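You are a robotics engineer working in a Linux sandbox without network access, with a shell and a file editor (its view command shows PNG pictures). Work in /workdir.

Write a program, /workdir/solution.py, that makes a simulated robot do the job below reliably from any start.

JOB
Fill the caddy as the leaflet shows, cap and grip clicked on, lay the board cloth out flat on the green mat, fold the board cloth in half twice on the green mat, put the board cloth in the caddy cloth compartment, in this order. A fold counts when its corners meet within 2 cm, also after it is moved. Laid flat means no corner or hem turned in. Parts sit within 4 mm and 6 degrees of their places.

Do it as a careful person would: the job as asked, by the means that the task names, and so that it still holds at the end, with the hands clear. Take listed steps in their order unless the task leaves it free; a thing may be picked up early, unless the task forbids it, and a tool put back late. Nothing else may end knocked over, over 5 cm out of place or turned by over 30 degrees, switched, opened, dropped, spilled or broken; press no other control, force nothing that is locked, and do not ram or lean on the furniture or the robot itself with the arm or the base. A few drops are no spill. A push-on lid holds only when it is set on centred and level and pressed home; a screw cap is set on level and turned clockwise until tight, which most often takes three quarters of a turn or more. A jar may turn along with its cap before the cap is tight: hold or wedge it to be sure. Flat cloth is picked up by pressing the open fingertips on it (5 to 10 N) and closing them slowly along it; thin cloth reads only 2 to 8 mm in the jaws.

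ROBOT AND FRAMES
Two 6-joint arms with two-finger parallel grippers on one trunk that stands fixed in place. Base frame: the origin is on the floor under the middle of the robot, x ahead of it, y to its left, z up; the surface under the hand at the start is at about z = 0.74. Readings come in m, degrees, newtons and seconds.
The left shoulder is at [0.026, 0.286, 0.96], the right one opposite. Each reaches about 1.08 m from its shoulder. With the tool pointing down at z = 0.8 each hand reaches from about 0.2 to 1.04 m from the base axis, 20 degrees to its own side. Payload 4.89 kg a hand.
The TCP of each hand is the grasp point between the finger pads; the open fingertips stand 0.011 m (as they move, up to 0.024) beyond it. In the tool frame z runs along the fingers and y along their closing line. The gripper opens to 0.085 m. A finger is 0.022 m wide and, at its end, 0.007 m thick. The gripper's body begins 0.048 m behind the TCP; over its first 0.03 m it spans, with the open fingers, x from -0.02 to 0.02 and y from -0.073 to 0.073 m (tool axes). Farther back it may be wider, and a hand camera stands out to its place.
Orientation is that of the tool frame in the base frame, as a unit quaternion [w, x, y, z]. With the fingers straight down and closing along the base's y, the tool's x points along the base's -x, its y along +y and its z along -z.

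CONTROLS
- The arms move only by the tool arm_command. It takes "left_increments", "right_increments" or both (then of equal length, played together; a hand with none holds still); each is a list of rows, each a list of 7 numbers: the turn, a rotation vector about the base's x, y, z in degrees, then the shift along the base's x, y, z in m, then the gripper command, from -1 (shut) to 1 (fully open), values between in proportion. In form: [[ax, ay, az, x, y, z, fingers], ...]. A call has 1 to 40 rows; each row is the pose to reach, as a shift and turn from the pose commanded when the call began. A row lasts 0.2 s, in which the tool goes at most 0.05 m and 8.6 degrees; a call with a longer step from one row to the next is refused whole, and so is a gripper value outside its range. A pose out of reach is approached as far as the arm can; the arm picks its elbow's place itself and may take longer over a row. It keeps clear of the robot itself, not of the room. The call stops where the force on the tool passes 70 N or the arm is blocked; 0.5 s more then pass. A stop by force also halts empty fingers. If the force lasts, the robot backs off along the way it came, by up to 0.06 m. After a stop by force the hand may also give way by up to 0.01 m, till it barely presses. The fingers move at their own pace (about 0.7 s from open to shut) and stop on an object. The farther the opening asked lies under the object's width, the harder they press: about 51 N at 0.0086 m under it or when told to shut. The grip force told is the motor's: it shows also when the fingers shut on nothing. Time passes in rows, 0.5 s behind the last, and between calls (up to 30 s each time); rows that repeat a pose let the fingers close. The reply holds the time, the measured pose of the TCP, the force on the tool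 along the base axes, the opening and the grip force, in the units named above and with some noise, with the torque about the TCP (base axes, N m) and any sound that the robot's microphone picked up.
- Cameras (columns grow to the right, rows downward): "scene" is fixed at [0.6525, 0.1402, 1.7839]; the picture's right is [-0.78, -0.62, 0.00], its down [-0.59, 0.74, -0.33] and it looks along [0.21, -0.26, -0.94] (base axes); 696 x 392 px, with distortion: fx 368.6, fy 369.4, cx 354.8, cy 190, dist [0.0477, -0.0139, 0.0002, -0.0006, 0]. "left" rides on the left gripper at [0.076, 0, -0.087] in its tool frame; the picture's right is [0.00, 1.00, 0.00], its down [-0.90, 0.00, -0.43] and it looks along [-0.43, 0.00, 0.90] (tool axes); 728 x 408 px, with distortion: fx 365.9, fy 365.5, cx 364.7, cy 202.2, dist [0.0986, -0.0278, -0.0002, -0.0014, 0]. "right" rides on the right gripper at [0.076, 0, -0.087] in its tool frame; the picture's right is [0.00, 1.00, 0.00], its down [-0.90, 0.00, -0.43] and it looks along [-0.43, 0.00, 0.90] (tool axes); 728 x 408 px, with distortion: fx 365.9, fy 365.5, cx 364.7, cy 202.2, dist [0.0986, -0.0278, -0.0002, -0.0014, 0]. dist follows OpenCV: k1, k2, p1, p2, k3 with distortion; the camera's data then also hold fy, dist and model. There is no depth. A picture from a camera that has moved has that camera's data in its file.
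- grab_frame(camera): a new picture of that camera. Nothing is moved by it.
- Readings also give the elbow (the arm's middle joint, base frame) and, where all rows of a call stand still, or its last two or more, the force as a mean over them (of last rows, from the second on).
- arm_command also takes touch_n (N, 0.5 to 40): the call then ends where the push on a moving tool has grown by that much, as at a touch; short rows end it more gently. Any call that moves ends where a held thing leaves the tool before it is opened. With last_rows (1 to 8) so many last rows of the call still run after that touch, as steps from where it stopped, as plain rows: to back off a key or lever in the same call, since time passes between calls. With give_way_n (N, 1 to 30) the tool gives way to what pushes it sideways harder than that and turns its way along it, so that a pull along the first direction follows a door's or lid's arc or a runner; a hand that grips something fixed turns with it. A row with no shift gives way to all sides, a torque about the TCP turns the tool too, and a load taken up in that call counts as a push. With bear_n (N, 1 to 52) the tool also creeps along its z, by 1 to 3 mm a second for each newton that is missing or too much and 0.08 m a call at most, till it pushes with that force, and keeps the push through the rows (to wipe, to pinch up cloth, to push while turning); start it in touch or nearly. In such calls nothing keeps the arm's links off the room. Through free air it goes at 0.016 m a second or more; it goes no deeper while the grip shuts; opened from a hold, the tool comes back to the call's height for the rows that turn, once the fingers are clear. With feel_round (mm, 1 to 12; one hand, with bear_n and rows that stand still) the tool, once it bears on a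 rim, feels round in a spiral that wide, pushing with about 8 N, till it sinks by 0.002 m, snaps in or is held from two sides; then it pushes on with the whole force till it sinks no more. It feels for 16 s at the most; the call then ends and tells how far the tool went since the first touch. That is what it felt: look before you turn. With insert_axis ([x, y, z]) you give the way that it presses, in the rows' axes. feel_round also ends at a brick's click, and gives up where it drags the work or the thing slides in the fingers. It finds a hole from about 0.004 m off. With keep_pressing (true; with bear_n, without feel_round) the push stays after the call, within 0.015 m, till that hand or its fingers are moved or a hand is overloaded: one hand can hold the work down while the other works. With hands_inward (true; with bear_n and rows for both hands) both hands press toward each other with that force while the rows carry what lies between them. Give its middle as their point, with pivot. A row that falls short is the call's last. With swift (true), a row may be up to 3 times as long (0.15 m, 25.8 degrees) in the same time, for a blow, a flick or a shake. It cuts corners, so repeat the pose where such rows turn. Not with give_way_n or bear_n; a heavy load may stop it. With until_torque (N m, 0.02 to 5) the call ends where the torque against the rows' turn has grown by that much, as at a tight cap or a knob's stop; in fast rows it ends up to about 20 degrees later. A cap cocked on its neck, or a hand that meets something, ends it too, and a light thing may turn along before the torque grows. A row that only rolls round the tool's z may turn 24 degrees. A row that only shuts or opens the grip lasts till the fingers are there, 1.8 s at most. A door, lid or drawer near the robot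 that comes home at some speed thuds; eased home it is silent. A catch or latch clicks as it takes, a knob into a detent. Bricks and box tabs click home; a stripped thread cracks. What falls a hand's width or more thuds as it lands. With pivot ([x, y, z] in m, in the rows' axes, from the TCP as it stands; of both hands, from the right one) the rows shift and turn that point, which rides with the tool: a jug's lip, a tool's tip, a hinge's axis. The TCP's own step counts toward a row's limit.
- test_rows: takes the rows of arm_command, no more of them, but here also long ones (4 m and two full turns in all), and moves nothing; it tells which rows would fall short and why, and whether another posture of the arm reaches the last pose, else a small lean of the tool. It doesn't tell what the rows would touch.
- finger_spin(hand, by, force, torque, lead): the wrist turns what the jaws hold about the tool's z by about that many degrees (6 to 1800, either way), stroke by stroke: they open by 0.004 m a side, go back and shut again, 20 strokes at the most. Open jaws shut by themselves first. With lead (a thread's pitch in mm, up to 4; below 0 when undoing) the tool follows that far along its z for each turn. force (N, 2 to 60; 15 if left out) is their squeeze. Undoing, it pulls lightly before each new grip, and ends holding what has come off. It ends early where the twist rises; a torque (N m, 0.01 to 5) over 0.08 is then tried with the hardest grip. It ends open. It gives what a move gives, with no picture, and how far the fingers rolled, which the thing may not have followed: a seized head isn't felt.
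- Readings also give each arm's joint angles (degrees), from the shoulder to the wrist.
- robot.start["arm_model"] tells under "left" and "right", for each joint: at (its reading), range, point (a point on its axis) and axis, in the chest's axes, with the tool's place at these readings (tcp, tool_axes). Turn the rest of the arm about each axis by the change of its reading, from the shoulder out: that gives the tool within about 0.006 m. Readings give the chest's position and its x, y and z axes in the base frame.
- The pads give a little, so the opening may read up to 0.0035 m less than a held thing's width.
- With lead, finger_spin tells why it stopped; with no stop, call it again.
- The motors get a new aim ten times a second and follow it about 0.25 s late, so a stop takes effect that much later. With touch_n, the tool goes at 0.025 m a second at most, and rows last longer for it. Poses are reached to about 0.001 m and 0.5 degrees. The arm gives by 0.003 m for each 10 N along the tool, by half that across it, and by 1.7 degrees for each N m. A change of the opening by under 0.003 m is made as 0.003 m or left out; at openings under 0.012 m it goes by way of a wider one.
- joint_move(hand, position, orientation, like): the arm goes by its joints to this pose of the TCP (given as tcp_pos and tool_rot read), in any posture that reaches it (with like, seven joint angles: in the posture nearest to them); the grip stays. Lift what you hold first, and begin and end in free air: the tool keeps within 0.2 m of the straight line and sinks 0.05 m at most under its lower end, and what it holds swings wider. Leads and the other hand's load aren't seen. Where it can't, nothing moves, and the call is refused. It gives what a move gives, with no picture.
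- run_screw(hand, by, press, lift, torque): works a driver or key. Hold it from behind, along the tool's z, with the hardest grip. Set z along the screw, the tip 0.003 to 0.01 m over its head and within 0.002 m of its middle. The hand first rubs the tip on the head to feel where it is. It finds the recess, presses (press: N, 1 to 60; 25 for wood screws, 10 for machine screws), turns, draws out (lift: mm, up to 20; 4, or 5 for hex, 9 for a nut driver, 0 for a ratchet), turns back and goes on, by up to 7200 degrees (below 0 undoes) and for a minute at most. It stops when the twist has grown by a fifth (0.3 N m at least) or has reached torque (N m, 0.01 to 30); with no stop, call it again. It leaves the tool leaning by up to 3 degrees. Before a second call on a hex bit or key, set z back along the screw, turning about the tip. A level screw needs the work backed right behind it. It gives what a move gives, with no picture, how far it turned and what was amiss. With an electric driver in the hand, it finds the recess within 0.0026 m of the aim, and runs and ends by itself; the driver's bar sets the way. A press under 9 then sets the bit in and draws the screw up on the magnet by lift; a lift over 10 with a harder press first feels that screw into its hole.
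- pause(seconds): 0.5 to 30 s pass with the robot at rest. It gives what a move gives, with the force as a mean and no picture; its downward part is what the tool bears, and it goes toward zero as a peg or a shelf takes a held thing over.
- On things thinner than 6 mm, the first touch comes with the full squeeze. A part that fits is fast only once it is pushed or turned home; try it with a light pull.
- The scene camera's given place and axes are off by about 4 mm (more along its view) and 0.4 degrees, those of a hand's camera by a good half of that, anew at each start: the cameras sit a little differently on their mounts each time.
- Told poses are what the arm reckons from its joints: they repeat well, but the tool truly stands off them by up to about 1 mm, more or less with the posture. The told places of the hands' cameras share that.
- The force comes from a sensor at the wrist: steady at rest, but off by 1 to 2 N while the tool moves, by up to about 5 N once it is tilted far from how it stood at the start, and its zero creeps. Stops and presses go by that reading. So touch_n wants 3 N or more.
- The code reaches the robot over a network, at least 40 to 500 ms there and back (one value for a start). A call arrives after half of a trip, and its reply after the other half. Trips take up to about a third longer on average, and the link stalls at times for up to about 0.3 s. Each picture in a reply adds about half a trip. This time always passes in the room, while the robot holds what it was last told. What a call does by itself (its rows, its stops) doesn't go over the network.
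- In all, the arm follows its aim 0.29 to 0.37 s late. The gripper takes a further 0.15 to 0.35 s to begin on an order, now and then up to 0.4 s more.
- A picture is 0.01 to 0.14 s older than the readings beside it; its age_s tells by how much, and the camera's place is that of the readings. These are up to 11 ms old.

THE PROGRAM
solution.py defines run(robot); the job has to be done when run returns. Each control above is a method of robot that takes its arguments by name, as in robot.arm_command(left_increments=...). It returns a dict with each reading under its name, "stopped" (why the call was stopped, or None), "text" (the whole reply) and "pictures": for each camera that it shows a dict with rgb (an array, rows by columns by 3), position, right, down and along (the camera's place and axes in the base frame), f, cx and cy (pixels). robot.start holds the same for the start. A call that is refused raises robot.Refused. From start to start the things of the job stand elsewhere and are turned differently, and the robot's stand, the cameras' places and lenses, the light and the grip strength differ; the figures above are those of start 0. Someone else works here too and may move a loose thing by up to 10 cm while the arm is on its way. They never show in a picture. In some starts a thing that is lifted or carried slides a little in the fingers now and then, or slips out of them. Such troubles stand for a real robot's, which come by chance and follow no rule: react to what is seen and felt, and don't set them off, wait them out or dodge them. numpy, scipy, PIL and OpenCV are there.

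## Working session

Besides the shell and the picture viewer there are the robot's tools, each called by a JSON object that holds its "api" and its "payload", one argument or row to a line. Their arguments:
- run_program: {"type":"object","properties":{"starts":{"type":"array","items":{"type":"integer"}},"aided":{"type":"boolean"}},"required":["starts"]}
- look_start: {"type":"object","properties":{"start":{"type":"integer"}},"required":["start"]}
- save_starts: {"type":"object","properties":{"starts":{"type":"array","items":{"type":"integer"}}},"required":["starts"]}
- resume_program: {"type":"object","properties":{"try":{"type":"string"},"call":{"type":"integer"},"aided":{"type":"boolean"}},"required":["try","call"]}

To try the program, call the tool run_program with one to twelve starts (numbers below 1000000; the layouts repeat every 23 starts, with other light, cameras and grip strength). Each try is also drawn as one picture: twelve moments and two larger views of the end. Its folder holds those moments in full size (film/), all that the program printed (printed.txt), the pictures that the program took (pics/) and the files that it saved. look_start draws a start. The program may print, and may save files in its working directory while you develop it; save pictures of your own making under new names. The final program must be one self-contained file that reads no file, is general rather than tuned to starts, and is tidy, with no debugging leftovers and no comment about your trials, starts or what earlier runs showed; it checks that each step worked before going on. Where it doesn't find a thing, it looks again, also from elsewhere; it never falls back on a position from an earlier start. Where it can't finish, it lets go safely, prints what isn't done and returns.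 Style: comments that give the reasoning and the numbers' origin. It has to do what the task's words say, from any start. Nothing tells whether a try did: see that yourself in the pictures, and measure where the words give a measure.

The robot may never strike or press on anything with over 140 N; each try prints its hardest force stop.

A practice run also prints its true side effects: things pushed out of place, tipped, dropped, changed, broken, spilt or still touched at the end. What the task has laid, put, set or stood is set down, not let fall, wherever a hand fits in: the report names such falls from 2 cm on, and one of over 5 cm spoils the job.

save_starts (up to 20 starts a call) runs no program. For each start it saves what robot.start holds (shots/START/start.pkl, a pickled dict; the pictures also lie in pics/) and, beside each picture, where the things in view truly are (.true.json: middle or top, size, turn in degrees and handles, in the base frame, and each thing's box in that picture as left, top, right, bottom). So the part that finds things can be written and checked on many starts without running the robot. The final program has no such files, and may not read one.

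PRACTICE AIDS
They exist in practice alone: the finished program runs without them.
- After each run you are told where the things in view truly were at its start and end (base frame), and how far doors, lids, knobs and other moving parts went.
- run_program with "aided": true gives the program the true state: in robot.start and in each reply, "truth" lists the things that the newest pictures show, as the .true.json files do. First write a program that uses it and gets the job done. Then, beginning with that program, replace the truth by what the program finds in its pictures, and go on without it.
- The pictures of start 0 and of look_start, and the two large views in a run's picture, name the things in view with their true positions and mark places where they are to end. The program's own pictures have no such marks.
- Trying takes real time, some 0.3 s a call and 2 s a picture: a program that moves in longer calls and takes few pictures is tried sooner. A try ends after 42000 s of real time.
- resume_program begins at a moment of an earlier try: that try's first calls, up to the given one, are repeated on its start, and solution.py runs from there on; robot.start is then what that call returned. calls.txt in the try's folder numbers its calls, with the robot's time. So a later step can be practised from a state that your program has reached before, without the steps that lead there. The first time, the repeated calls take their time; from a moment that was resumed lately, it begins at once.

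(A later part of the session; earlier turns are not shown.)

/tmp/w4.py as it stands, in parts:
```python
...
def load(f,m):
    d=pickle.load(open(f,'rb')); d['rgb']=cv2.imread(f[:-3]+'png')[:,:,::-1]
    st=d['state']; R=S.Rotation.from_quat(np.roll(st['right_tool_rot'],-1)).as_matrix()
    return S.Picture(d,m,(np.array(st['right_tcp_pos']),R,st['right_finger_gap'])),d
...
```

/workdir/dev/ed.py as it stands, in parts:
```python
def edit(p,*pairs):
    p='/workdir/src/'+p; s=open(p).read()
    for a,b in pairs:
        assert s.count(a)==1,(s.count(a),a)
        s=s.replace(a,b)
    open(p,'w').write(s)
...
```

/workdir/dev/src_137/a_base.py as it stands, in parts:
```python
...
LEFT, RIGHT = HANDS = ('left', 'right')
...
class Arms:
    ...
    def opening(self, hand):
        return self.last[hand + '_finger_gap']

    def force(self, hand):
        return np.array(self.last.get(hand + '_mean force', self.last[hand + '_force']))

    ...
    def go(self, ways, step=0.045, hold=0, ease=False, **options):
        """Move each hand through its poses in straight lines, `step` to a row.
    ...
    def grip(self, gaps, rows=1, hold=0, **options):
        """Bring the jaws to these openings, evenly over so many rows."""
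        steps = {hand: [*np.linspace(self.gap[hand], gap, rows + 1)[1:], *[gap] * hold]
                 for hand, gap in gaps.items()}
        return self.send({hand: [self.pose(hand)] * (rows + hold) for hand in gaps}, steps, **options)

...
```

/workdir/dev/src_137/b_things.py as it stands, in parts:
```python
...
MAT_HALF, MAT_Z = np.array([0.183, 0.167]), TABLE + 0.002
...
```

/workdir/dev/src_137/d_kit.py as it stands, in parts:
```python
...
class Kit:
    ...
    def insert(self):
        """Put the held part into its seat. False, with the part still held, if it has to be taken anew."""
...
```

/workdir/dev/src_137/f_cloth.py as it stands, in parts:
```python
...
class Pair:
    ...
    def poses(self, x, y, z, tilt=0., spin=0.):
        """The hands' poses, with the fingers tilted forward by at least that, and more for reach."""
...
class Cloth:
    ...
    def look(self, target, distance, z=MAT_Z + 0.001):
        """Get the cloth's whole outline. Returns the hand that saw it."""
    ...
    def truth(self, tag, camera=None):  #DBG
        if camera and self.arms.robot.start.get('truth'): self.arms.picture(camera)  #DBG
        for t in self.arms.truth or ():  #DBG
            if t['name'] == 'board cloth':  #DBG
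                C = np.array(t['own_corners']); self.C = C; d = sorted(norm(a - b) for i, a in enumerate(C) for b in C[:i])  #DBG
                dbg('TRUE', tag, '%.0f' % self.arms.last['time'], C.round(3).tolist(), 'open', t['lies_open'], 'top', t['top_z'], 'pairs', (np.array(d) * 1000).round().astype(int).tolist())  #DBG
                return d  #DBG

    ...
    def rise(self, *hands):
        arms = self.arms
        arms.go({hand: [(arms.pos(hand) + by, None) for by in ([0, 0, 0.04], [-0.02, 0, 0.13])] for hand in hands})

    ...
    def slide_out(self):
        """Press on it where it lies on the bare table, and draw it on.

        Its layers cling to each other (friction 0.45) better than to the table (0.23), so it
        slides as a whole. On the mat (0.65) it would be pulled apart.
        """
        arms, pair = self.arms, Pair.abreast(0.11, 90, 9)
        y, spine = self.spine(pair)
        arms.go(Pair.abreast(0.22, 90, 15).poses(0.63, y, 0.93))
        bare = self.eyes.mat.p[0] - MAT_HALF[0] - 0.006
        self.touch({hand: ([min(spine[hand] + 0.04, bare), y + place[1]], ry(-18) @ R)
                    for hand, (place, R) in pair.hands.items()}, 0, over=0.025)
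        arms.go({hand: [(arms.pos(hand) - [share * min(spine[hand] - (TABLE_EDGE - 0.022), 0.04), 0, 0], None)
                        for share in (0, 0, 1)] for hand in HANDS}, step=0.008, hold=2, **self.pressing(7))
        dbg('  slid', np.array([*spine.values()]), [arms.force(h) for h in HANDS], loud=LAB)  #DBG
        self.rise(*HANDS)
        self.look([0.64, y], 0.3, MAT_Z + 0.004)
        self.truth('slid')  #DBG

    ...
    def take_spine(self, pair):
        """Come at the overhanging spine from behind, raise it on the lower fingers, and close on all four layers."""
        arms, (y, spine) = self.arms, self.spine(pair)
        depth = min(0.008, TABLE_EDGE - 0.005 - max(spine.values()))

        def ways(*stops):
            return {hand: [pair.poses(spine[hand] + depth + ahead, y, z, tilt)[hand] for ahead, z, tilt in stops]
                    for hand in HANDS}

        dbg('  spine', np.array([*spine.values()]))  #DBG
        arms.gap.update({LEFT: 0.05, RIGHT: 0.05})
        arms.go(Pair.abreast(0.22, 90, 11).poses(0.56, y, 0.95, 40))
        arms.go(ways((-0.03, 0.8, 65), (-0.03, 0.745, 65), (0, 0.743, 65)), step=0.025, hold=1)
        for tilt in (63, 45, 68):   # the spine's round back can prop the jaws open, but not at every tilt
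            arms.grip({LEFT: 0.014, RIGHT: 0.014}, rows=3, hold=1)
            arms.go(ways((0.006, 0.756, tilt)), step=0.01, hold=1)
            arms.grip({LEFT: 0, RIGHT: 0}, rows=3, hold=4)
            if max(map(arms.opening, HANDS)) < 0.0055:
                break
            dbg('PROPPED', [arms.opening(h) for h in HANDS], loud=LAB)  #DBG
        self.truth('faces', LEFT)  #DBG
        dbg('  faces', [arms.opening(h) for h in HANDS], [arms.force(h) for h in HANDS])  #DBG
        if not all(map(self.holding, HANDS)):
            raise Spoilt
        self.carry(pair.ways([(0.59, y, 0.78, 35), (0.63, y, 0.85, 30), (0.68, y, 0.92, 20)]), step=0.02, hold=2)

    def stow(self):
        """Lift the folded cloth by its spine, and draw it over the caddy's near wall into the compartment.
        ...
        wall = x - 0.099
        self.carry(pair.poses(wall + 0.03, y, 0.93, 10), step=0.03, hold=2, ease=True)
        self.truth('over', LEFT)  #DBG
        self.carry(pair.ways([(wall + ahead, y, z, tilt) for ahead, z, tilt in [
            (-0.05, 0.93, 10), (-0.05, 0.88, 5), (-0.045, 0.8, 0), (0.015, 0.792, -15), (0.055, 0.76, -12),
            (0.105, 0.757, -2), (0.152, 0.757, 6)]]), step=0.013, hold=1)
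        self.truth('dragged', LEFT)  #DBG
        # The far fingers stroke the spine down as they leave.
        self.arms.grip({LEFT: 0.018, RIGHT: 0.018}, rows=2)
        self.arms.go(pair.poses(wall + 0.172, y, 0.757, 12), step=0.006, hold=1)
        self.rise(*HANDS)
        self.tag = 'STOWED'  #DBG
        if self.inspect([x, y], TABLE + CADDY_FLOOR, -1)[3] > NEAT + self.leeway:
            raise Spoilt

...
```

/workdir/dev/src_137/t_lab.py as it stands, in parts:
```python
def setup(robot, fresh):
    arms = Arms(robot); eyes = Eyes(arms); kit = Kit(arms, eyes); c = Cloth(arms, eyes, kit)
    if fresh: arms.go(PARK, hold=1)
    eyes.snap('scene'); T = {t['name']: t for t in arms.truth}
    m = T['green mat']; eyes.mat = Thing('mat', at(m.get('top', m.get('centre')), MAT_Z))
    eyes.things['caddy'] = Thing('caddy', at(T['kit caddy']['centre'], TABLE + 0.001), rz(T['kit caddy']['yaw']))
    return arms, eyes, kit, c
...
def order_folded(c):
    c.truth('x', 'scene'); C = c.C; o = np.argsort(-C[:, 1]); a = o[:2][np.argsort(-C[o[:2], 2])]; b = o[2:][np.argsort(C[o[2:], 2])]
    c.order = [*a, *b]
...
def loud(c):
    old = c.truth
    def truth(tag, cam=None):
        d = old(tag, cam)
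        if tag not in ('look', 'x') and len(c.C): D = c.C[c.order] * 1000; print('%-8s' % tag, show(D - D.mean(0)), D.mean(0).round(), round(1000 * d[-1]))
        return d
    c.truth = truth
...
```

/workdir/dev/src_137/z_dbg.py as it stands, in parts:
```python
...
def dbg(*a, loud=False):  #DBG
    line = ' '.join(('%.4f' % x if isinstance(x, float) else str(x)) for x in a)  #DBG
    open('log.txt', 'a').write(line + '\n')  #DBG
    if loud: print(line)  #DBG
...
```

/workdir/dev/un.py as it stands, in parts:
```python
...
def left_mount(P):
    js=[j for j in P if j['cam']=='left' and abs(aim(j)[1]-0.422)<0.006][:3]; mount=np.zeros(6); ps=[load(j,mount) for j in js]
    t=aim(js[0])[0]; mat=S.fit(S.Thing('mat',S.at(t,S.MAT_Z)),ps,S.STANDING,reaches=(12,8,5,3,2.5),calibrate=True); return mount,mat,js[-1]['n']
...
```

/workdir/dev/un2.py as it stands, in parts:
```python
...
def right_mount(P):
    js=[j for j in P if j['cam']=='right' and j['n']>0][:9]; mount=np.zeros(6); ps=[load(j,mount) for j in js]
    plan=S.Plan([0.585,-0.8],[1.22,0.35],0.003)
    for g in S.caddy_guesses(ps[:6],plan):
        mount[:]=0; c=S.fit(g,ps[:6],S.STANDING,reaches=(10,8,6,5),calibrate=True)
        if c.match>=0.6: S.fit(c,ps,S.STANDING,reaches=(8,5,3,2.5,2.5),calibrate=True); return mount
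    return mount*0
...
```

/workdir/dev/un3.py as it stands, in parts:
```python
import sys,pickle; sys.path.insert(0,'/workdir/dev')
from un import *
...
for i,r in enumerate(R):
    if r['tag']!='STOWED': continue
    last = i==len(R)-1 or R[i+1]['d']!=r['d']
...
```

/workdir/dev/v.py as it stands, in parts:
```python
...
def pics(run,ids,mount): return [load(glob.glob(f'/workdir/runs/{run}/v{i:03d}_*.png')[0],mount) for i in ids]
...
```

View /workdir/dev/a.png

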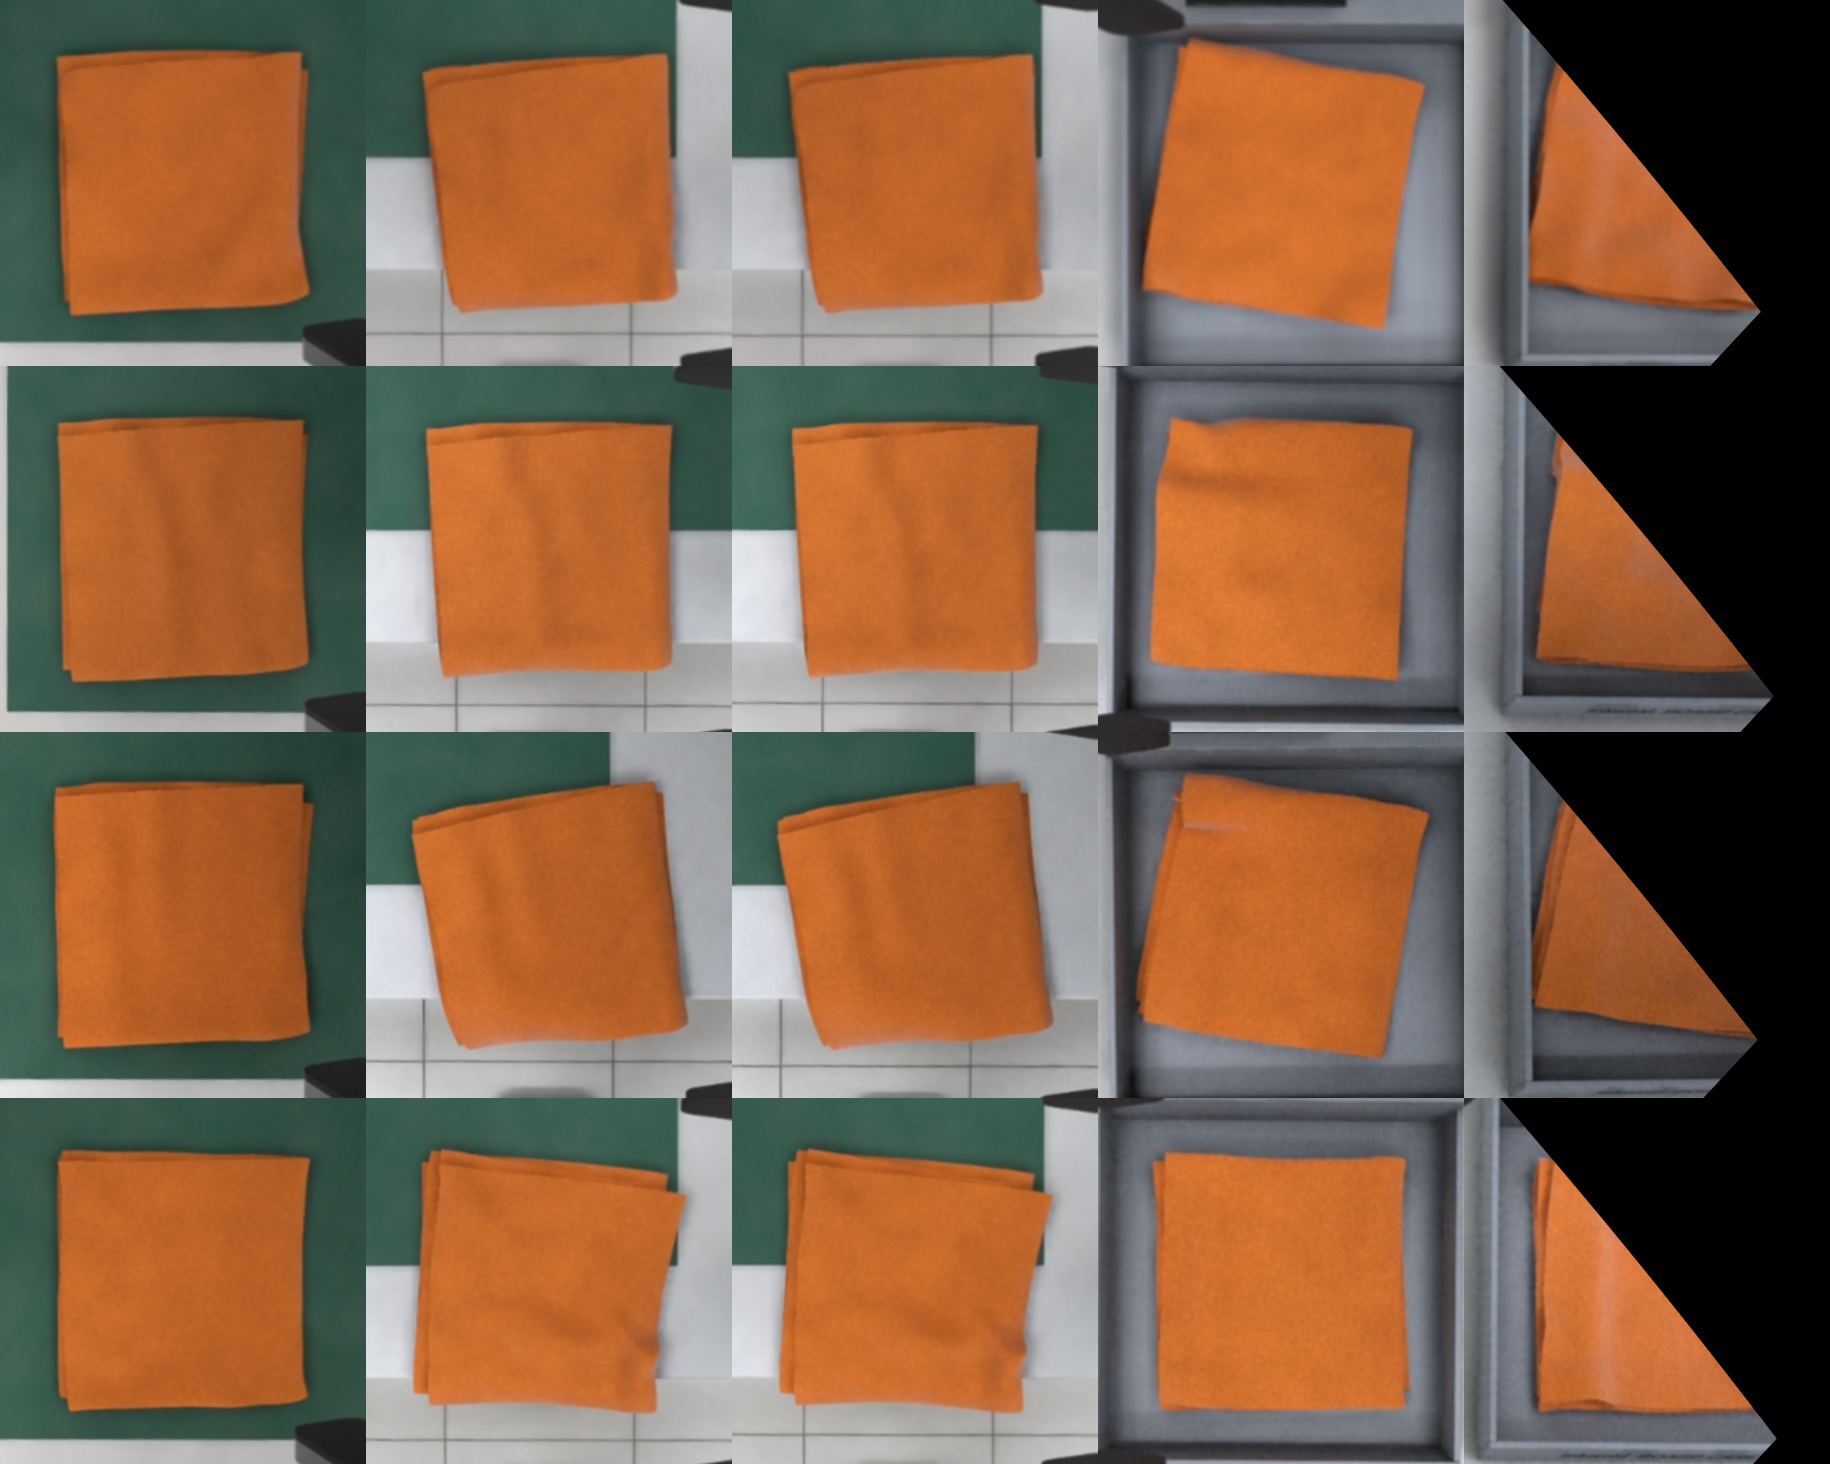

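```bash
cd /workdir; ls runs/130_start197 runs/130_start197/pics | head; ls runs/137_start206/pics | wc -l; df -h . | tail -1; sed -i "s/    if r\['tag'\]!='STOWED': continue/    if r['tag']!='STOWED' or not os.path.exists(r['js'][0]['file']): continue/; s/^import sys,pickle;/import os,sys,pickle;/" dev/un3.py; time python3 dev/un3.py
```

```text
runs/130_start197:
calls.txt
film.png
printed.txt
solution.py
486
/dev/vda        252G   15G   67G  19% /
206 1731 LAST est 12 (t 8 g 6) off [-5 -2  6] spans [155 154] bear [ 1.6 -1.  -0.9  0.6] mid [ 700 -292] sides [151 154 146 147] miss [0 5 0 2] dent 3.2 A 223 | edge 11 [-9  1  0] [149 149]
207 875      est 34 (t34 g 5) off [-28   2   2] spans [162 162] bear [ 3.8 -1.  -1.   4. ] mid [ 696 -300] sides [157 161 144 149] miss [ 0 10  3  1] dent 7.6 A 232 | edge 13 [-12   0   2] [147 149]
207 1358 LAST est 11 (t10 g 3) off [1 6 7] spans [155 152] bear [ -9.1 -11.1 -11.   -9.2] mid [ 716 -287] sides [150 154 145 149] miss [0 4 4 1] dent 2.7 A 224 | edge 16 [-16   0   2] [148 147]
208 586 LAST est 11 (t 4 g 5) off [1 1 2] spans [155 149] bear [ 0.9  0.8 -0.2  0.6] mid [ 699 -295] sides [147 153 148 151] miss [1 4 0 2] dent 1.8 A 224 | edge 18 [-5  0 14] [154 150]
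209 1191 LAST est  9 (t 2 g 1) off [1 1 1] spans [154 149] bear [-1.7 -1.7 -2.1 -2.2] mid [ 701 -289] sides [147 153 148 152] miss [0 6 2 2] dent 3.0 A 224 | edge 12 [-9  5  3] [150 151]
210 874      est 21 (t13 g 2) off [-10   6   4] spans [160 156] bear [9.8 7.3 1.8 9.9] mid [ 707 -203] sides [150 162 144 141] miss [4 4 8 5] dent 2.2 A 221 | edge 11 [-10   3   3] [150 150]
210 1241 LAST est 14 (t14 g 2) off [-5 -4  9] spans [155 149] bear [ 0.6 -0.8 -0.2 -0. ] mid [ 700 -194] sides [148 154 146 152] miss [0 4 0 2] dent 1.3 A 226 | edge 12 [-6  2  4] [151 150]
211 503 LAST est 10 (t 4 g 3) off [2 2 1] spans [154 150] bear [3.6 4.3 2.  4.1] mid [ 702 -300] sides [147 153 148 150] miss [2 2 5 1] dent 2.4 A 223 | edge 16 [-15   2   2] [152 148]
212 416 LAST est  9 (t 9 g 2) off [-1  1  1] spans [150 151] bear [-3.5 -3.9 -0.2 -2.8] mid [ 700 -293] sides [149 146 146 154] miss [1 4 4 4] dent 3.3 A 220 | edge 13 [-13   1   1] [151 146]
214 398 LAST est  9 (t 4 g 3) off [1 1 2] spans [153 154] bear [ -8.6 -11.9  -8.3 -10. ] mid [ 713 -285] sides [153 151 148 152] miss [2 8 4 2] dent 2.5 A 226 | edge 16 [-15   0   2] [145 150]
215 449 LAST est 10 (t 3 g 1) off [1 0 1] spans [154 153] bear [ 0.5  0.9 -1.4  2. ] mid [ 701 -303] sides [149 153 147 148] miss [3 2 5 1] dent 3.6 A 223 | edge 15 [-10 -13   6] [151 157]
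216 408 LAST est 17 (t10 g12) off [-8  3  5] spans [158 153] bear [-0.4 -2.4 -3.3 -0.2] mid [ 706 -299] sides [153 158 147 150] miss [3 6 3 0] dent 2.6 A 230 | edge 10 [-6  3  5] [153 151]
217 409 LAST est 11 (t 7 g 2) off [1 1 3] spans [155 154] bear [-1.5 -3.3 -2.7 -0. ] mid [ 705 -288] sides [153 153 145 150] miss [4 4 0 0] dent 3.5 A 226 | edge 11 [-11   1   1] [149 145]ls: cannot access 'runs/130_start197/pics': No such file or directory

real	0m1.870s
user	0m1.901s
sys	0m0.175s
```

View /workdir/dev/a.png

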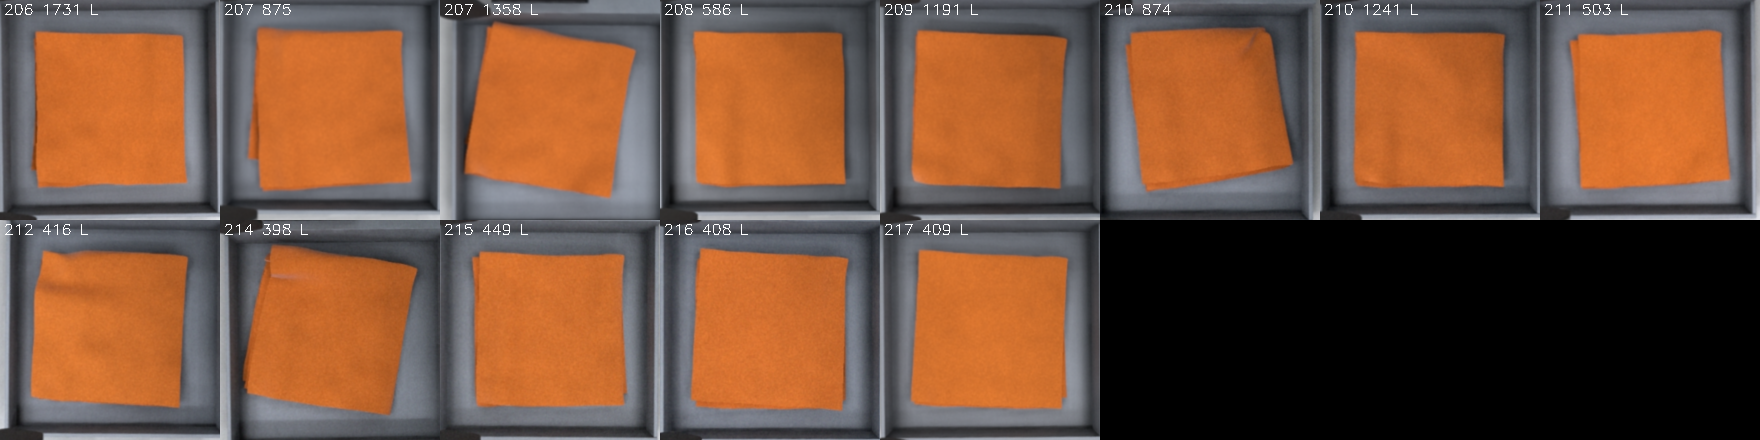

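```bash
cd /workdir; for s in 212 214 215; do echo == $s; tail -32 runs/137_start$s/calls.txt | cut -c1-220; done; python3 - <<'EOF'
import pickle
R=pickle.load(open('/workdir/dev/un130.pkl','rb'))
for i,r in enumerate(R):
    if r['tag']=='STOWED':
        e=R[i-1]; print(r['d'][-3:], 'L' if i==len(R)-1 or R[i+1]['d']!=r['d'] else ' ','%.0f'%r['apart'],r['off'].round(),r['spans'].round(),r['corner'].round(3),'edge %.0f'%e['apart'],e['off'].round(),e['spans'].round())
EOF
```

```text
== 212
337 854.6 s grab_frame
338 856.9 s arm_command
339 857.4 s grab_frame
340 865.7 s arm_command
341 868.8 s arm_command
342 869.2 s grab_frame
343 872.5 s arm_command
344 877.3 s arm_command
345 881.1 s arm_command
346 888.4 s arm_command
347 890.0 s arm_command
348 898.0 s arm_command
349 901.0 s arm_command
350 903.1 s arm_command
351 911.1 s arm_command
352 913.2 s arm_command
353 915.4 s arm_command
354 927.8 s arm_command
355 932.7 s arm_command
356 936.9 s arm_command
357 945.4 s arm_command
358 947.7 s arm_command
359 949.5 s arm_command
360 951.3 s arm_command
361 956.3 s arm_command
362 959.6 s arm_command
363 960.0 s grab_frame
364 963.9 s arm_command
365 964.4 s grab_frame
366 966.7 s arm_command
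367 967.1 s grab_frame
368 970.6 s arm_command
== 214
322 671.2 s arm_command
323 671.2 s grab_frame
324 672.5 s arm_command
325 672.6 s grab_frame
326 678.5 s arm_command
327 681.4 s arm_command
328 681.5 s grab_frame
329 683.3 s arm_command
330 683.4 s grab_frame
331 691.0 s arm_command
332 693.9 s arm_command
333 694.0 s grab_frame
334 696.9 s arm_command
335 701.4 s arm_command
336 704.8 s arm_command
337 711.7 s arm_command
338 713.1 s arm_command
339 720.6 s arm_command
340 725.0 s arm_command
341 728.9 s arm_command
342 737.2 s arm_command
343 739.1 s arm_command
344 740.7 s arm_command
345 742.2 s arm_command
346 747.0 s arm_command
347 749.8 s arm_command
348 749.8 s grab_frame
349 753.3 s arm_command
350 753.4 s grab_frame
351 755.2 s arm_command
352 755.2 s grab_frame
353 758.5 s arm_command
== 215
372 859.4 s arm_command
373 859.6 s grab_frame
374 861.0 s arm_command
375 861.2 s grab_frame
376 867.1 s arm_command
377 870.1 s arm_command
378 870.3 s grab_frame
379 872.2 s arm_command
380 872.3 s grab_frame
381 880.3 s arm_command
382 883.1 s arm_command
383 883.2 s grab_frame
384 886.2 s arm_command
385 890.7 s arm_command
386 894.1 s arm_command
387 901.1 s arm_command
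388 902.5 s arm_command
389 908.9 s arm_command
390 913.3 s arm_command
391 917.5 s arm_command
392 925.7 s arm_command
393 932.1 s arm_command
394 933.9 s arm_command
395 935.4 s arm_command
396 940.2 s arm_command
397 943.2 s arm_command
398 943.3 s grab_frame
399 946.7 s arm_command
400 946.9 s grab_frame
401 948.8 s arm_command
402 948.9 s grab_frame
403 952.1 s arm_command
194 L 13 [-5. -3.  6.] [156. 151.] [ 0.622 -0.229  0.74 ] edge 10 [-9.  1.  1.] [149. 151.]
195 L 15 [-6.  4.  5.] [157. 151.] [ 0.623 -0.217  0.74 ] edge 11 [-7. -2.  5.] [147. 146.]
196 L 15 [-9.  4.  5.] [157. 152.] [ 0.626 -0.222  0.74 ] edge 10 [-8.  2.  4.] [151. 149.]
197   22 [-11.   5.   5.] [160. 154.] [ 0.625 -0.211  0.74 ] edge 9 [-7.  3.  2.] [150. 147.]
197   25 [-10.   1.   2.] [162. 151.] [ 0.626 -0.206  0.74 ] edge 16 [-15.   2.   1.] [149. 146.]
197 L 9 [-2.  3.  7.] [154. 151.] [ 0.631 -0.206  0.74 ] edge 14 [-13.  -2.   5.] [149. 146.]
198 L 13 [1. 1. 1.] [156. 150.] [ 0.622 -0.224  0.74 ] edge 13 [-11.  -2.   7.] [150. 151.]
199   18 [-6.  2.  5.] [158. 155.] [ 0.623 -0.215  0.74 ] edge 9 [-5. -7.  5.] [152. 153.]
199 L 12 [0. 2. 1.] [155. 151.] [ 0.634 -0.21   0.74 ] edge 15 [-11.   2.   5.] [155. 147.]
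200   16 [-9.  1.  5.] [157. 153.] [ 0.619 -0.221  0.74 ] edge 12 [-4. -1.  9.] [152. 148.]
200 L 12 [3. 3. 6.] [155. 152.] [ 0.624 -0.212  0.74 ] edge 14 [ -7. -11.   6.] [149. 153.]
201 L 14 [-6.  1.  3.] [156. 151.] [ 0.622 -0.227  0.74 ] edge 10 [-8.  3.  2.] [152. 150.]
203   18 [-10.   7.   6.] [158. 154.] [ 0.623 -0.211  0.74 ] edge 9 [-7. -6.  4.] [153. 147.]
203   21 [-9.  0.  0.] [160. 156.] [ 0.624 -0.215  0.74 ] edge 11 [-9.  0.  4.] [153. 148.]
203 L 24 [-10.   1.   2.] [161. 157.] [ 0.619 -0.217  0.74 ] edge 9 [-6. -5.  1.] [154. 150.]
204   18 [-8.  2.  4.] [158. 155.] [ 0.622 -0.213  0.74 ] edge 11 [-10.   1.   2.] [152. 149.]
204 L 17 [-8.  0.  4.] [158. 150.] [ 0.623 -0.215  0.74 ] edge 11 [-6. -3.  7.] [152. 150.]
205 L 11 [-7.  5.  4.] [155. 150.] [ 0.625 -0.221  0.74 ] edge 13 [ 2. -8.  4.] [151. 156.]
```

```bash
cd /workdir; for d in runs/130_start* runs/137_start*; do echo -n "${d: -3}: "; tail -26 $d/calls.txt 2>/dev/null | awk '{if(NR>1) printf "%s%.1f ", ($4=="grab_frame"?"g":""), $2-p; p=$2}'; echo; done; cat src/t_res.py src/t_lib.py; cat dev/b.sh; grep -n "def tip" -A6 src/a_base.py
```

```text
194: 2.1 g0.3 8.2 2.9 g0.3 3.2 4.7 3.6 2.6 1.5 17.1 4.5 4.2 8.5 1.9 1.8 1.7 5.0 3.0 g0.2 3.6 g0.3 2.1 g0.4 3.3 
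195: 1.8 g0.1 7.8 2.7 g0.1 2.8 4.6 3.3 6.9 1.4 7.5 4.3 3.9 8.2 2.1 1.7 1.5 4.7 3.0 g0.0 3.3 g0.1 1.7 g0.1 3.0 
196: 1.8 g0.2 7.8 2.9 g0.2 2.8 4.5 3.4 2.3 1.3 3.0 4.3 3.9 8.2 1.9 1.5 1.6 4.7 2.9 g0.1 3.3 g0.1 1.8 g0.2 3.0 
197: 1.7 g0.1 7.5 2.8 g0.1 2.8 4.5 3.3 2.8 1.3 12.1 4.3 3.8 8.1 1.9 1.5 1.5 4.7 2.7 g0.0 3.4 g0.1 1.7 g0.1 3.1 
198: 2.2 g0.4 8.0 3.0 g0.4 3.2 4.9 3.6 7.2 1.6 8.1 4.6 4.2 8.5 2.0 2.0 1.8 5.1 3.2 g0.3 3.7 g0.4 2.2 g0.4 3.5 
199: 2.0 g0.2 7.8 2.8 g0.2 3.0 4.7 3.5 7.1 1.4 7.7 4.5 4.3 8.3 2.4 1.7 1.7 5.0 3.0 g0.2 3.4 g0.2 2.0 g0.2 3.2 
200: 1.9 g0.1 7.7 2.8 g0.1 2.9 4.6 3.4 2.4 1.4 7.6 4.4 4.0 8.2 2.1 1.8 1.6 4.8 3.0 g0.1 3.5 g0.2 1.9 g0.1 3.1 
201: 2.0 g0.1 8.0 2.9 g0.1 3.0 4.8 3.5 2.4 1.5 8.1 4.4 4.1 8.3 1.8 1.9 1.7 4.8 3.1 g0.1 3.5 g0.2 1.9 g0.2 3.2 
202: 3.5 g0.1 5.1 g0.1 1.7 1.2 3.5 g0.2 3.3 g0.1 3.5 g0.1 3.5 g0.1 1.5 g0.2 3.4 g0.2 3.4 g0.2 5.0 g0.2 2.3 1.8 2.9 
203: 
204: 
205: 1.8 g0.0 7.6 2.7 g0.1 2.8 4.5 3.4 3.1 1.3 11.9 4.4 3.9 8.1 1.9 1.5 1.5 4.7 2.9 g0.1 3.3 g0.0 1.8 g0.1 3.1 
206: 1.9 g0.2 7.9 3.0 g0.2 3.0 4.6 3.5 3.3 1.4 7.7 4.5 4.0 8.3 1.8 1.9 1.6 4.9 3.1 g0.2 3.4 g0.2 2.0 g0.2 3.2 
207: 4.8 3.5 2.5 1.6 7.9 2.5 1.9 8.3 2.0 2.1 4.1 4.7 4.1 8.3 2.0 1.7 1.7 4.9 3.1 g0.3 3.7 g0.3 2.0 g0.3 3.5 
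208: 2.2 g0.3 8.3 3.0 g0.3 3.3 4.8 3.6 2.6 1.6 8.2 4.6 4.2 8.4 2.2 2.0 1.8 5.0 3.1 g0.4 3.6 g0.4 2.2 g0.3 3.5 
209: 1.9 g0.2 7.7 2.9 g0.2 2.9 4.7 3.4 7.0 1.5 8.0 4.5 4.0 8.2 2.3 1.6 1.6 4.9 2.8 g0.1 3.4 g0.2 2.0 g0.1 3.2 
210: 1.7 g0.1 7.1 3.0 g0.1 2.9 4.5 3.2 2.3 1.2 7.3 4.2 3.9 8.1 1.8 1.4 1.5 4.4 2.9 g0.1 3.2 g0.0 1.7 g0.1 3.5 
211: 4.6 3.4 7.0 1.4 12.2 1.8 1.8 1.4 2.6 2.0 7.7 4.6 4.1 8.2 1.8 1.8 1.7 4.8 3.0 g0.2 3.3 g0.2 1.9 g0.2 3.1 
212: 4.8 3.8 7.3 1.6 8.0 3.0 2.1 8.0 2.1 2.2 12.4 4.9 4.2 8.5 2.3 1.8 1.8 5.0 3.3 g0.4 3.9 g0.5 2.3 g0.4 3.5 
213: 1.9 3.5 3.6 1.8 1.5 1.6 1.8 1.9 5.6 3.9 g0.2 4.1 6.5 3.5 12.3 1.6 1.1 1.9 1.8 5.8 4.0 g0.1 2.2 1.9 4.2 
214: 1.8 g0.1 7.6 2.9 g0.1 2.9 4.5 3.4 6.9 1.4 7.5 4.4 3.9 8.3 1.9 1.6 1.5 4.8 2.8 g0.0 3.5 g0.1 1.8 g0.0 3.3 
215: 1.9 g0.1 8.0 2.8 g0.1 3.0 4.5 3.4 7.0 1.4 6.4 4.4 4.2 8.2 6.4 1.8 1.5 4.8 3.0 g0.1 3.4 g0.2 1.9 g0.1 3.2 
216: 1.9 g0.3 7.8 3.7 g0.2 3.7 4.7 3.4 2.4 1.4 12.2 4.4 4.1 8.2 2.0 1.6 1.6 4.9 2.8 g0.2 3.3 g0.2 1.9 g0.2 3.2 
217: 4.5 3.3 2.3 1.4 7.1 1.7 1.7 7.5 2.5 1.9 3.9 4.5 3.9 8.2 1.7 1.7 1.5 4.9 2.9 g0.0 3.3 g0.0 1.8 g0.1 3.0 
def run(robot):
    arms = Arms(robot); eyes = Eyes(arms); kit = Kit(arms, eyes)
    try:
        arms.go(PARK, hold=1); eyes.find_mat(eyes.snap('scene'))
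        t = [t for t in arms.truth if t['name'] == 'kit caddy'][0]
        eyes.things['caddy'] = Thing('caddy', at(t['centre'], TABLE + 0.001), rz(t['yaw']))
        Cloth(arms, eyes, kit).put_away()
        print('DONE')
    except Trouble as e:
        print('TROUBLE', e)
    arms.go(PARK)
def tips(xyz, R, gap=0.):
    return np.array(xyz, float) - tip(gap) * R[:, 2], R
def tipof(arms, h): return arms.pos(h) + tip(0) * arms.rot(h)[:, 2]
def true_cloth(arms, tag='', cam='scene'):
    arms.picture(cam); t = [t for t in arms.truth if t['name'] == 'board cloth'][0]; C = np.array(t['own_corners'])
    dbg(tag, C.round(4).tolist(), t['lies_open'], t['top_z'], 'sides', norm(C - np.roll(C, 1, 0)).round(3), 'spread %.4f' % max(norm(a - b) for a in C for b in C), loud=True)
    return C
def orange_outline(eyes, hand, c, dist=0.3, spin=-90, half=0.22):
    eyes.arms.gap[hand] = OPEN
    P = eyes.look(hand, at(c, 0.74), spin, dist); plan = Plan(np.array(c[:2]) - half, np.array(c[:2]) + half, 0.001)
    m = plan.votes([P], 'orange', 0.745) > 0.5
    cs = max(cv2.findContours(np.uint8(m), cv2.RETR_EXTERNAL, cv2.CHAIN_APPROX_NONE)[0], key=cv2.contourArea)[:, 0]
    return plan.xy[cs[:, 1], cs[:, 0]]
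def drag(arms, pts, Rs, by, force, gap=0., step=0.008):
    for h in pts: arms.gap[h] = gap
    arms.go({h: [tips(at(pts[h], 0.83), Rs[h], gap), tips(at(pts[h], 0.765), Rs[h], gap)] for h in pts})
    for h in pts: arms.move(h, tips(at(pts[h], 0.735), Rs[h], gap), touch_n=4)
    p0 = {h: tipof(arms, h) for h in pts}
    arms.go({h: (arms.pos(h) + by[h], None) for h in pts}, step=step, hold=2, bear_n=force, insert_axis=[0, 0, -1])
    print('dragged', [(h, (tipof(arms, h) - p0[h]).round(4).tolist(), arms.force(h).tolist()) for h in pts], arms.last['time'])
    arms.go({h: (arms.pos(h) + [0, 0, 0.08], None) for h in pts})
class Pair:
    """Both hands as one rigid body, about the middle between their fingertips."""
    def __init__(s, arms, R0=None):
        s.arms = arms; T = {h: tipof(arms, h) for h in HANDS}; s.m = (T[LEFT] + T[RIGHT]) / 2
        s.T = {h: T[h] - s.m for h in HANDS}; s.R = R0 or {h: arms.rot(h) for h in HANDS}
    def pose(s, h, x, y, z, tilt=0, spin=0):
        M = ry(-tilt) @ rz(spin); return tips(np.array([x, y, z]) + M @ s.T[h], M @ s.R[h])
    def go(s, stops, **kw): return s.arms.go({h: [s.pose(h, *q) for q in stops] for h in HANDS}, **kw)
def release(arms, by, gap, n=5, hands=HANDS):
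    arms.send({h: [(arms.pos(h) + np.array(by) * min(k, n) / n, arms.rot(h)) for k in range(1, n + 3)] for h in hands}, {h: [gap * min(k, n) / n for k in range(1, n + 3)] for h in hands})
def edge(R, gap, xy, z):
    s = np.sign(-R[2, 0]) if abs(R[2, 0]) > 0.02 else 0
    return (at(xy, z) - tip(gap) * R[:, 2] - s * 0.011 * R[:, 0], R)
def init(robot):
    arms = Arms(robot)
    for h in HANDS: arms.gap[h] = arms.opening(h) if arms.opening(h) > 0.012 else 0
    return arms, Eyes(arms)
#!/bin/bash
/workdir/dev/build.sh a_base.py z_dbg.py b_things.py c_see.py c_eyes.py d_kit.py e_shape.py f_cloth.py "$@"
134:def tip(gap):
135-    """How far the fingertips stand beyond the TCP: they swing on 57 mm links, 11 to 24.5 mm."""
136-    return -0.0323 + np.sqrt(0.057 ** 2 - (gap / 2 - 0.005) ** 2)
137-
138-
139-def clearance(hand, p, R, gap, balls):
140-    """For each pose, the least room between the hand or forearm and the balls (x, y, z, radius)."""
```

```bash
cd /workdir; cat src/t_lab.py; python3 - <<'EOF'
import sys; sys.path.insert(0,'/workdir/dev')
from un2 import *
for d in ('137_start214','137_start212'):
    P=pics(d); m,mat,_=left_mount(P); print(d,m.round(5).tolist(),mat.p.round(4).tolist(),mat.yaw,right_mount(P).round(5).tolist())
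EOF
grep -n "def see_caddy" -A22 src/d_kit.py; grep -n "def park_caddy" -A14 src/d_kit.py; grep -n "mounts" src/c_eyes.py; sed -n 305,334p runs/137_start214/calls.txt | tr '\n' ';'
```

```text
def setup(robot, fresh):
    arms = Arms(robot); eyes = Eyes(arms); kit = Kit(arms, eyes); c = Cloth(arms, eyes, kit)
    if fresh: arms.go(PARK, hold=1)
    eyes.snap('scene'); T = {t['name']: t for t in arms.truth}
    m = T['green mat']; eyes.mat = Thing('mat', at(m.get('top', m.get('centre')), MAT_Z))
    eyes.things['caddy'] = Thing('caddy', at(T['kit caddy']['centre'], TABLE + 0.001), rz(T['kit caddy']['yaw']))
    return arms, eyes, kit, c
def corners(c, cam='scene'):
    c.truth('x', cam); return c.C[c.order] * 1000
def order_folded(c):
    c.truth('x', 'scene'); C = c.C; o = np.argsort(-C[:, 1]); a = o[:2][np.argsort(-C[o[:2], 2])]; b = o[2:][np.argsort(C[o[2:], 2])]
    c.order = [*a, *b]
def show(D): return ' '.join('%4d%4d%4d|' % tuple(q) for q in D.round())
def loud(c):
    old = c.truth
    def truth(tag, cam=None):
        d = old(tag, cam)
        if tag not in ('look', 'x') and len(c.C): D = c.C[c.order] * 1000; print('%-8s' % tag, show(D - D.mean(0)), D.mean(0).round(), round(1000 * d[-1]))
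        return d
    c.truth = truth
def hanging(robot):
    arms, eyes, kit, c = setup(robot, False); arms.gap = {LEFT: 0, RIGHT: 0}; c.order = [1, 2, 3, 0]; loud(c)
    eyes.mounts[LEFT] = np.array([0.0012, -0.0007, 0.0049, -0.0438, 0.0898, -0.2509])
    kit.see_caddy = kit.park_caddy = lambda: None
    ends = {hand: c.fingertips(hand) for hand in HANDS}
    middle, back = (ends[LEFT] + ends[RIGHT]) / 2, (ry(-45) @ rz(90)).T
    return arms, eyes, kit, c, Pair({hand: (back @ (ends[hand] - middle), back @ arms.rot(hand)) for hand in HANDS}), middle[1]
137_start214 [0.00259, -0.00134, 0.00461, -0.32095, -0.06814, -0.04626] [0.8358, 0.1077, 0.742] -0.15434355571239317 [0.001, 7e-05, 0.00029, -0.06376, 0.18844, -0.107]
137_start212 [0.00335, 0.00035, 0.00166, 0.15074, -0.11857, -0.25814] [0.8343, 0.0088, 0.742] 0.13373759420930506 [0.00222, 0.00039, -0.00098, -0.15492, 0.29225, -0.132]
573:    def see_caddy(self):
574-        """Look at the block from the compartment's side, where the pens hide least of it."""
575-        caddy = self.things['caddy']
576-        self.arms.gap[RIGHT] = OPEN
577-        picture = self.eyes.look(RIGHT, caddy.place([0, 0.12, CADDY_TOP]), np.clip(wrap(caddy.yaw + 90), -90, 90), 0.3)
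578-        if not self.eyes.check('caddy', picture):
579-            self.eyes.find('caddy')
580-
581-    def draw_caddy_near(self, fallen=None):
582-        """Slide the caddy, past the loose parts, until an upright hand reaches its block. True if it had to.
583-
584-        Beside a `fallen` part it leaves room for the hand.
585-        """
586-        caddy = self.things['caddy']
587-        others = self.eyes.obstacles('caddy', *(thing.name for thing in caddy.contents))
588-        now = min(room_between(caddy.balls(), others), 0.012) - 0.002
589-        best = None
590-        for by in grid(np.arange(-0.16, 0.05, 0.02), np.arange(-0.1, 0.11, 0.02), [0]):
591-            far = [norm((caddy.place(spot) + by - BASE[RIGHT])[:2]) - limit for spot, limit in
592-                   [(RECESS, 0.87), (BOTTLE_HOLE, 0.87), (PEN_HOLES[0], 0.935), (PEN_HOLES[3], 0.935)]]
593-            cost = norm(by) + 10 * max(0, *far)
594-            if fallen:
595-                cost += 4 * max(0, 0.055 - room_between(caddy.balls() + [*by, 0], fallen.balls()))
617:    def park_caddy(self):
618-        """Slide the caddy off the mat and turn its compartment toward the robot."""
619-        y = self.eyes.mat.p[1]
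620-        # Any farther right than -0.3, the left hand would not reach into the compartment.
621-        goal, free = (0.755, max(y - 0.4, -0.3), -90), (0.73, y - 0.365)     # there it can turn without touching
622-        for _ in range(5):
623-            caddy = self.things['caddy']
624-            off = wrap(goal[2] - caddy.yaw)
625-            if norm(caddy.p[:2] - goal[:2]) < 0.008 and abs(off) < 2.5:
626-                return
627-            yaw = caddy.yaw + np.clip(off, -100, 100)   # the wrist cannot follow a half turn
628-            stops = [(free[0], caddy.p[1], caddy.yaw), (*free, caddy.yaw), (*free, yaw)] if abs(off) > 6 else [
629-                (goal[0], caddy.p[1], yaw)]
630-            self.slide_caddy(stops + [goal] * int(abs(off) <= 100))
631-        raise Trouble('the caddy is not off the mat')
119:        self.mounts = {camera: np.zeros(6) for camera in (*HANDS, 'scene')}
128:        return Picture(arms.picture(camera), self.mounts[camera], hand)
313:                self.mounts[RIGHT][:] = 0
318:                    dbg('calibrated', caddy.match, self.things['caddy'].match, self.mounts[RIGHT])  #DBG
305 619.0 s arm_command;306 624.3 s arm_command;307 627.5 s arm_command;308 627.5 s grab_frame;309 633.5 s arm_command;310 636.5 s arm_command;311 636.5 s grab_frame;312 638.1 s arm_command;313 638.2 s grab_frame;314 645.9 s arm_command;315 650.6 s arm_command;316 652.4 s arm_command;317 655.3 s arm_command;318 660.0 s arm_command;319 661.9 s arm_command;320 663.5 s arm_command;321 667.0 s arm_command;322 671.2 s arm_command;323 671.2 s grab_frame;324 672.5 s arm_command;325 672.6 s grab_frame;326 678.5 s arm_command;327 681.4 s arm_command;328 681.5 s grab_frame;329 683.3 s arm_command;330 683.4 s grab_frame;331 691.0 s arm_command;332 693.9 s arm_command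;333 694.0 s grab_frame;334 696.9 s arm_command;
```

```bash
cd /workdir; python3 - <<'EOF'
import sys; sys.path.insert(0,'dev')
from ed import *
edit('f_cloth.py',("""        self.arms.grip({LEFT: 0.018, RIGHT: 0.018}, rows=2)
        self.arms.go(pair.poses(wall + 0.172, y, 0.757, 12), step=0.006, hold=1)
        self.rise(*HANDS)
""","""        dbg('  held', [self.arms.opening(h) for h in HANDS], loud=LAB)  #DBG
        self.arms.grip({LEFT: 0.018, RIGHT: 0.018}, rows=2)
        self.truth('opened', LEFT); dbg('  open', [self.arms.opening(h) for h in HANDS], loud=LAB)  #DBG
        self.arms.go(pair.poses(wall + 0.172, y, 0.757, 12), step=0.006, hold=1)
        self.truth('stroked', LEFT)  #DBG
        self.rise(*HANDS)
        self.truth('risen', LEFT)  #DBG
"""),("""[arms.force(h) for h in HANDS])  #DBG
        if not all(map(self.holding, HANDS)):""","""[arms.force(h) for h in HANDS], loud=LAB)  #DBG
        if not all(map(self.holding, HANDS)):"""))
EOF
cat > src/t_st.py <<'EOF'
LAB = True
def run(robot):
    arms, eyes, kit, c = setup(robot, False); order_folded(c); loud(c)
    eyes.mounts[LEFT] = np.array([0.00259, -0.00134, 0.00461, -0.32095, -0.06814, -0.04626])
    eyes.mounts[RIGHT] = np.array([0.001, 7e-05, 0.00029, -0.06376, 0.18844, -0.107])
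    kit.see_caddy = kit.park_caddy = lambda: None
    c.truth('start', 'scene')
    c.look([0.64, c.C[:, 1].mean() - 0.085], 0.3, MAT_Z + 0.004)
    c.neaten = lambda *a: None
    try: c.stow(); print('ACCEPTED')
    except Spoilt: print('SPOILT')
EOF
dev/b.sh t_lab.py t_st.py
```

```text
2652 ../solution.py
```

{"api": "resume_program", "payload": {
  "try": "137_start214",
  "call": 334,
  "aided": true
}}

```text
start 214: the program ran to its end; ended at 768 s after 33 calls; force stops 0; side effects: care cloth is still touched; picture: runs/138_start214/film.png
truly, at the start (base frame, m): kit caddy middle [0.852, -0.168, 0.758], turned 89.0 degrees; kit pen middle [0.945, -0.428, 0.812], turned -90.0 degrees; kit pen middle [0.945, -0.336, 0.812], turned -90.0 degrees; kit pen middle [0.945, -0.474, 0.812], turned -90.0 degrees; kit pen middle [0.945, -0.382, 0.812], turned -90.0 degrees; cleaner bottle middle [0.76, -0.556, 0.798], turned 147.0 degrees; eraser pad middle [0.667, -0.383, 0.751], turned -44.0 degrees; spray cap middle [0.872, -0.501, 0.755], turned 79.0 degrees; eraser grip middle [0.817, -0.414, 0.751], turned -89.0 degrees; board cloth middle [0.788, 0.344, 0.759], its own corners [[0.676, 0.307, 0.741], [0.779, 0.323, 0.741], [0.885, 0.449, 0.741], [0.791, 0.267, 0.744]], 26% lying open; green mat top [0.835, 0.108, 0.742], turned -90.0 degrees; caddy cloth compartment top [0.904, -0.169, 0.744], turned 89.0 degrees
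truly, at the end (base frame, m): kit caddy middle [0.753, -0.293, 0.758], turned -89.0 degrees; kit pen middle [0.886, -0.208, 0.812], turned 106.0 degrees; kit pen middle [0.886, -0.244, 0.812], turned 79.0 degrees; kit pen middle [0.887, -0.28, 0.812], turned 38.0 degrees; kit pen middle [0.888, -0.317, 0.812], turned 26.0 degrees; cleaner bottle middle [0.858, -0.364, 0.803], turned 8.0 degrees; eraser pad middle [0.833, -0.258, 0.782], turned 91.0 degrees; spray cap middle [0.858, -0.364, 0.851], turned -67.0 degrees; eraser grip middle [0.833, -0.258, 0.797], turned 91.0 degrees; board cloth middle [0.639, -0.022, 0.753], its own corners [[0.738, 0.03, 0.743], [0.746, 0.023, 0.743], [0.683, 0.03, 0.743], [0.674, 0.018, 0.757]], 24% lying open; green mat top [0.835, 0.108, 0.742], turned -90.0 degrees; caddy cloth compartment top [0.701, -0.294, 0.744], turned -89.0 degrees
start     -32  -1  12|  -24  20  -4|   24  -5  -4|   31 -14  -4| [748. -25. 747.] 66
  slid [0.6043 0.5548] [array([4.51, 0.26, 7.8 ]), array([-3.71,  0.46,  7.71])]
slid      -36  -7  10|  -27   7  -4|   28   4  -4|   35  -4  -4| [723.  18. 746.] 72
  slid [0.5764 0.5657] [array([ 1.32, -0.23,  7.88]), array([4.07, 0.39, 8.12])]
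slid      -36  -9  12|  -28   5  -4|   28   5  -4|   36  -2  -4| [710.  25. 747.] 73
faces     -36  -7  10|  -27   5  -4|   28   5  -4|   36  -2  -4| [710.  25. 746.] 74
  faces [0.0024, 0.0] [array([-3.17, -2.09, -0.77]), array([ 0.94, -0.55,  1.86])]
SPOILT
```

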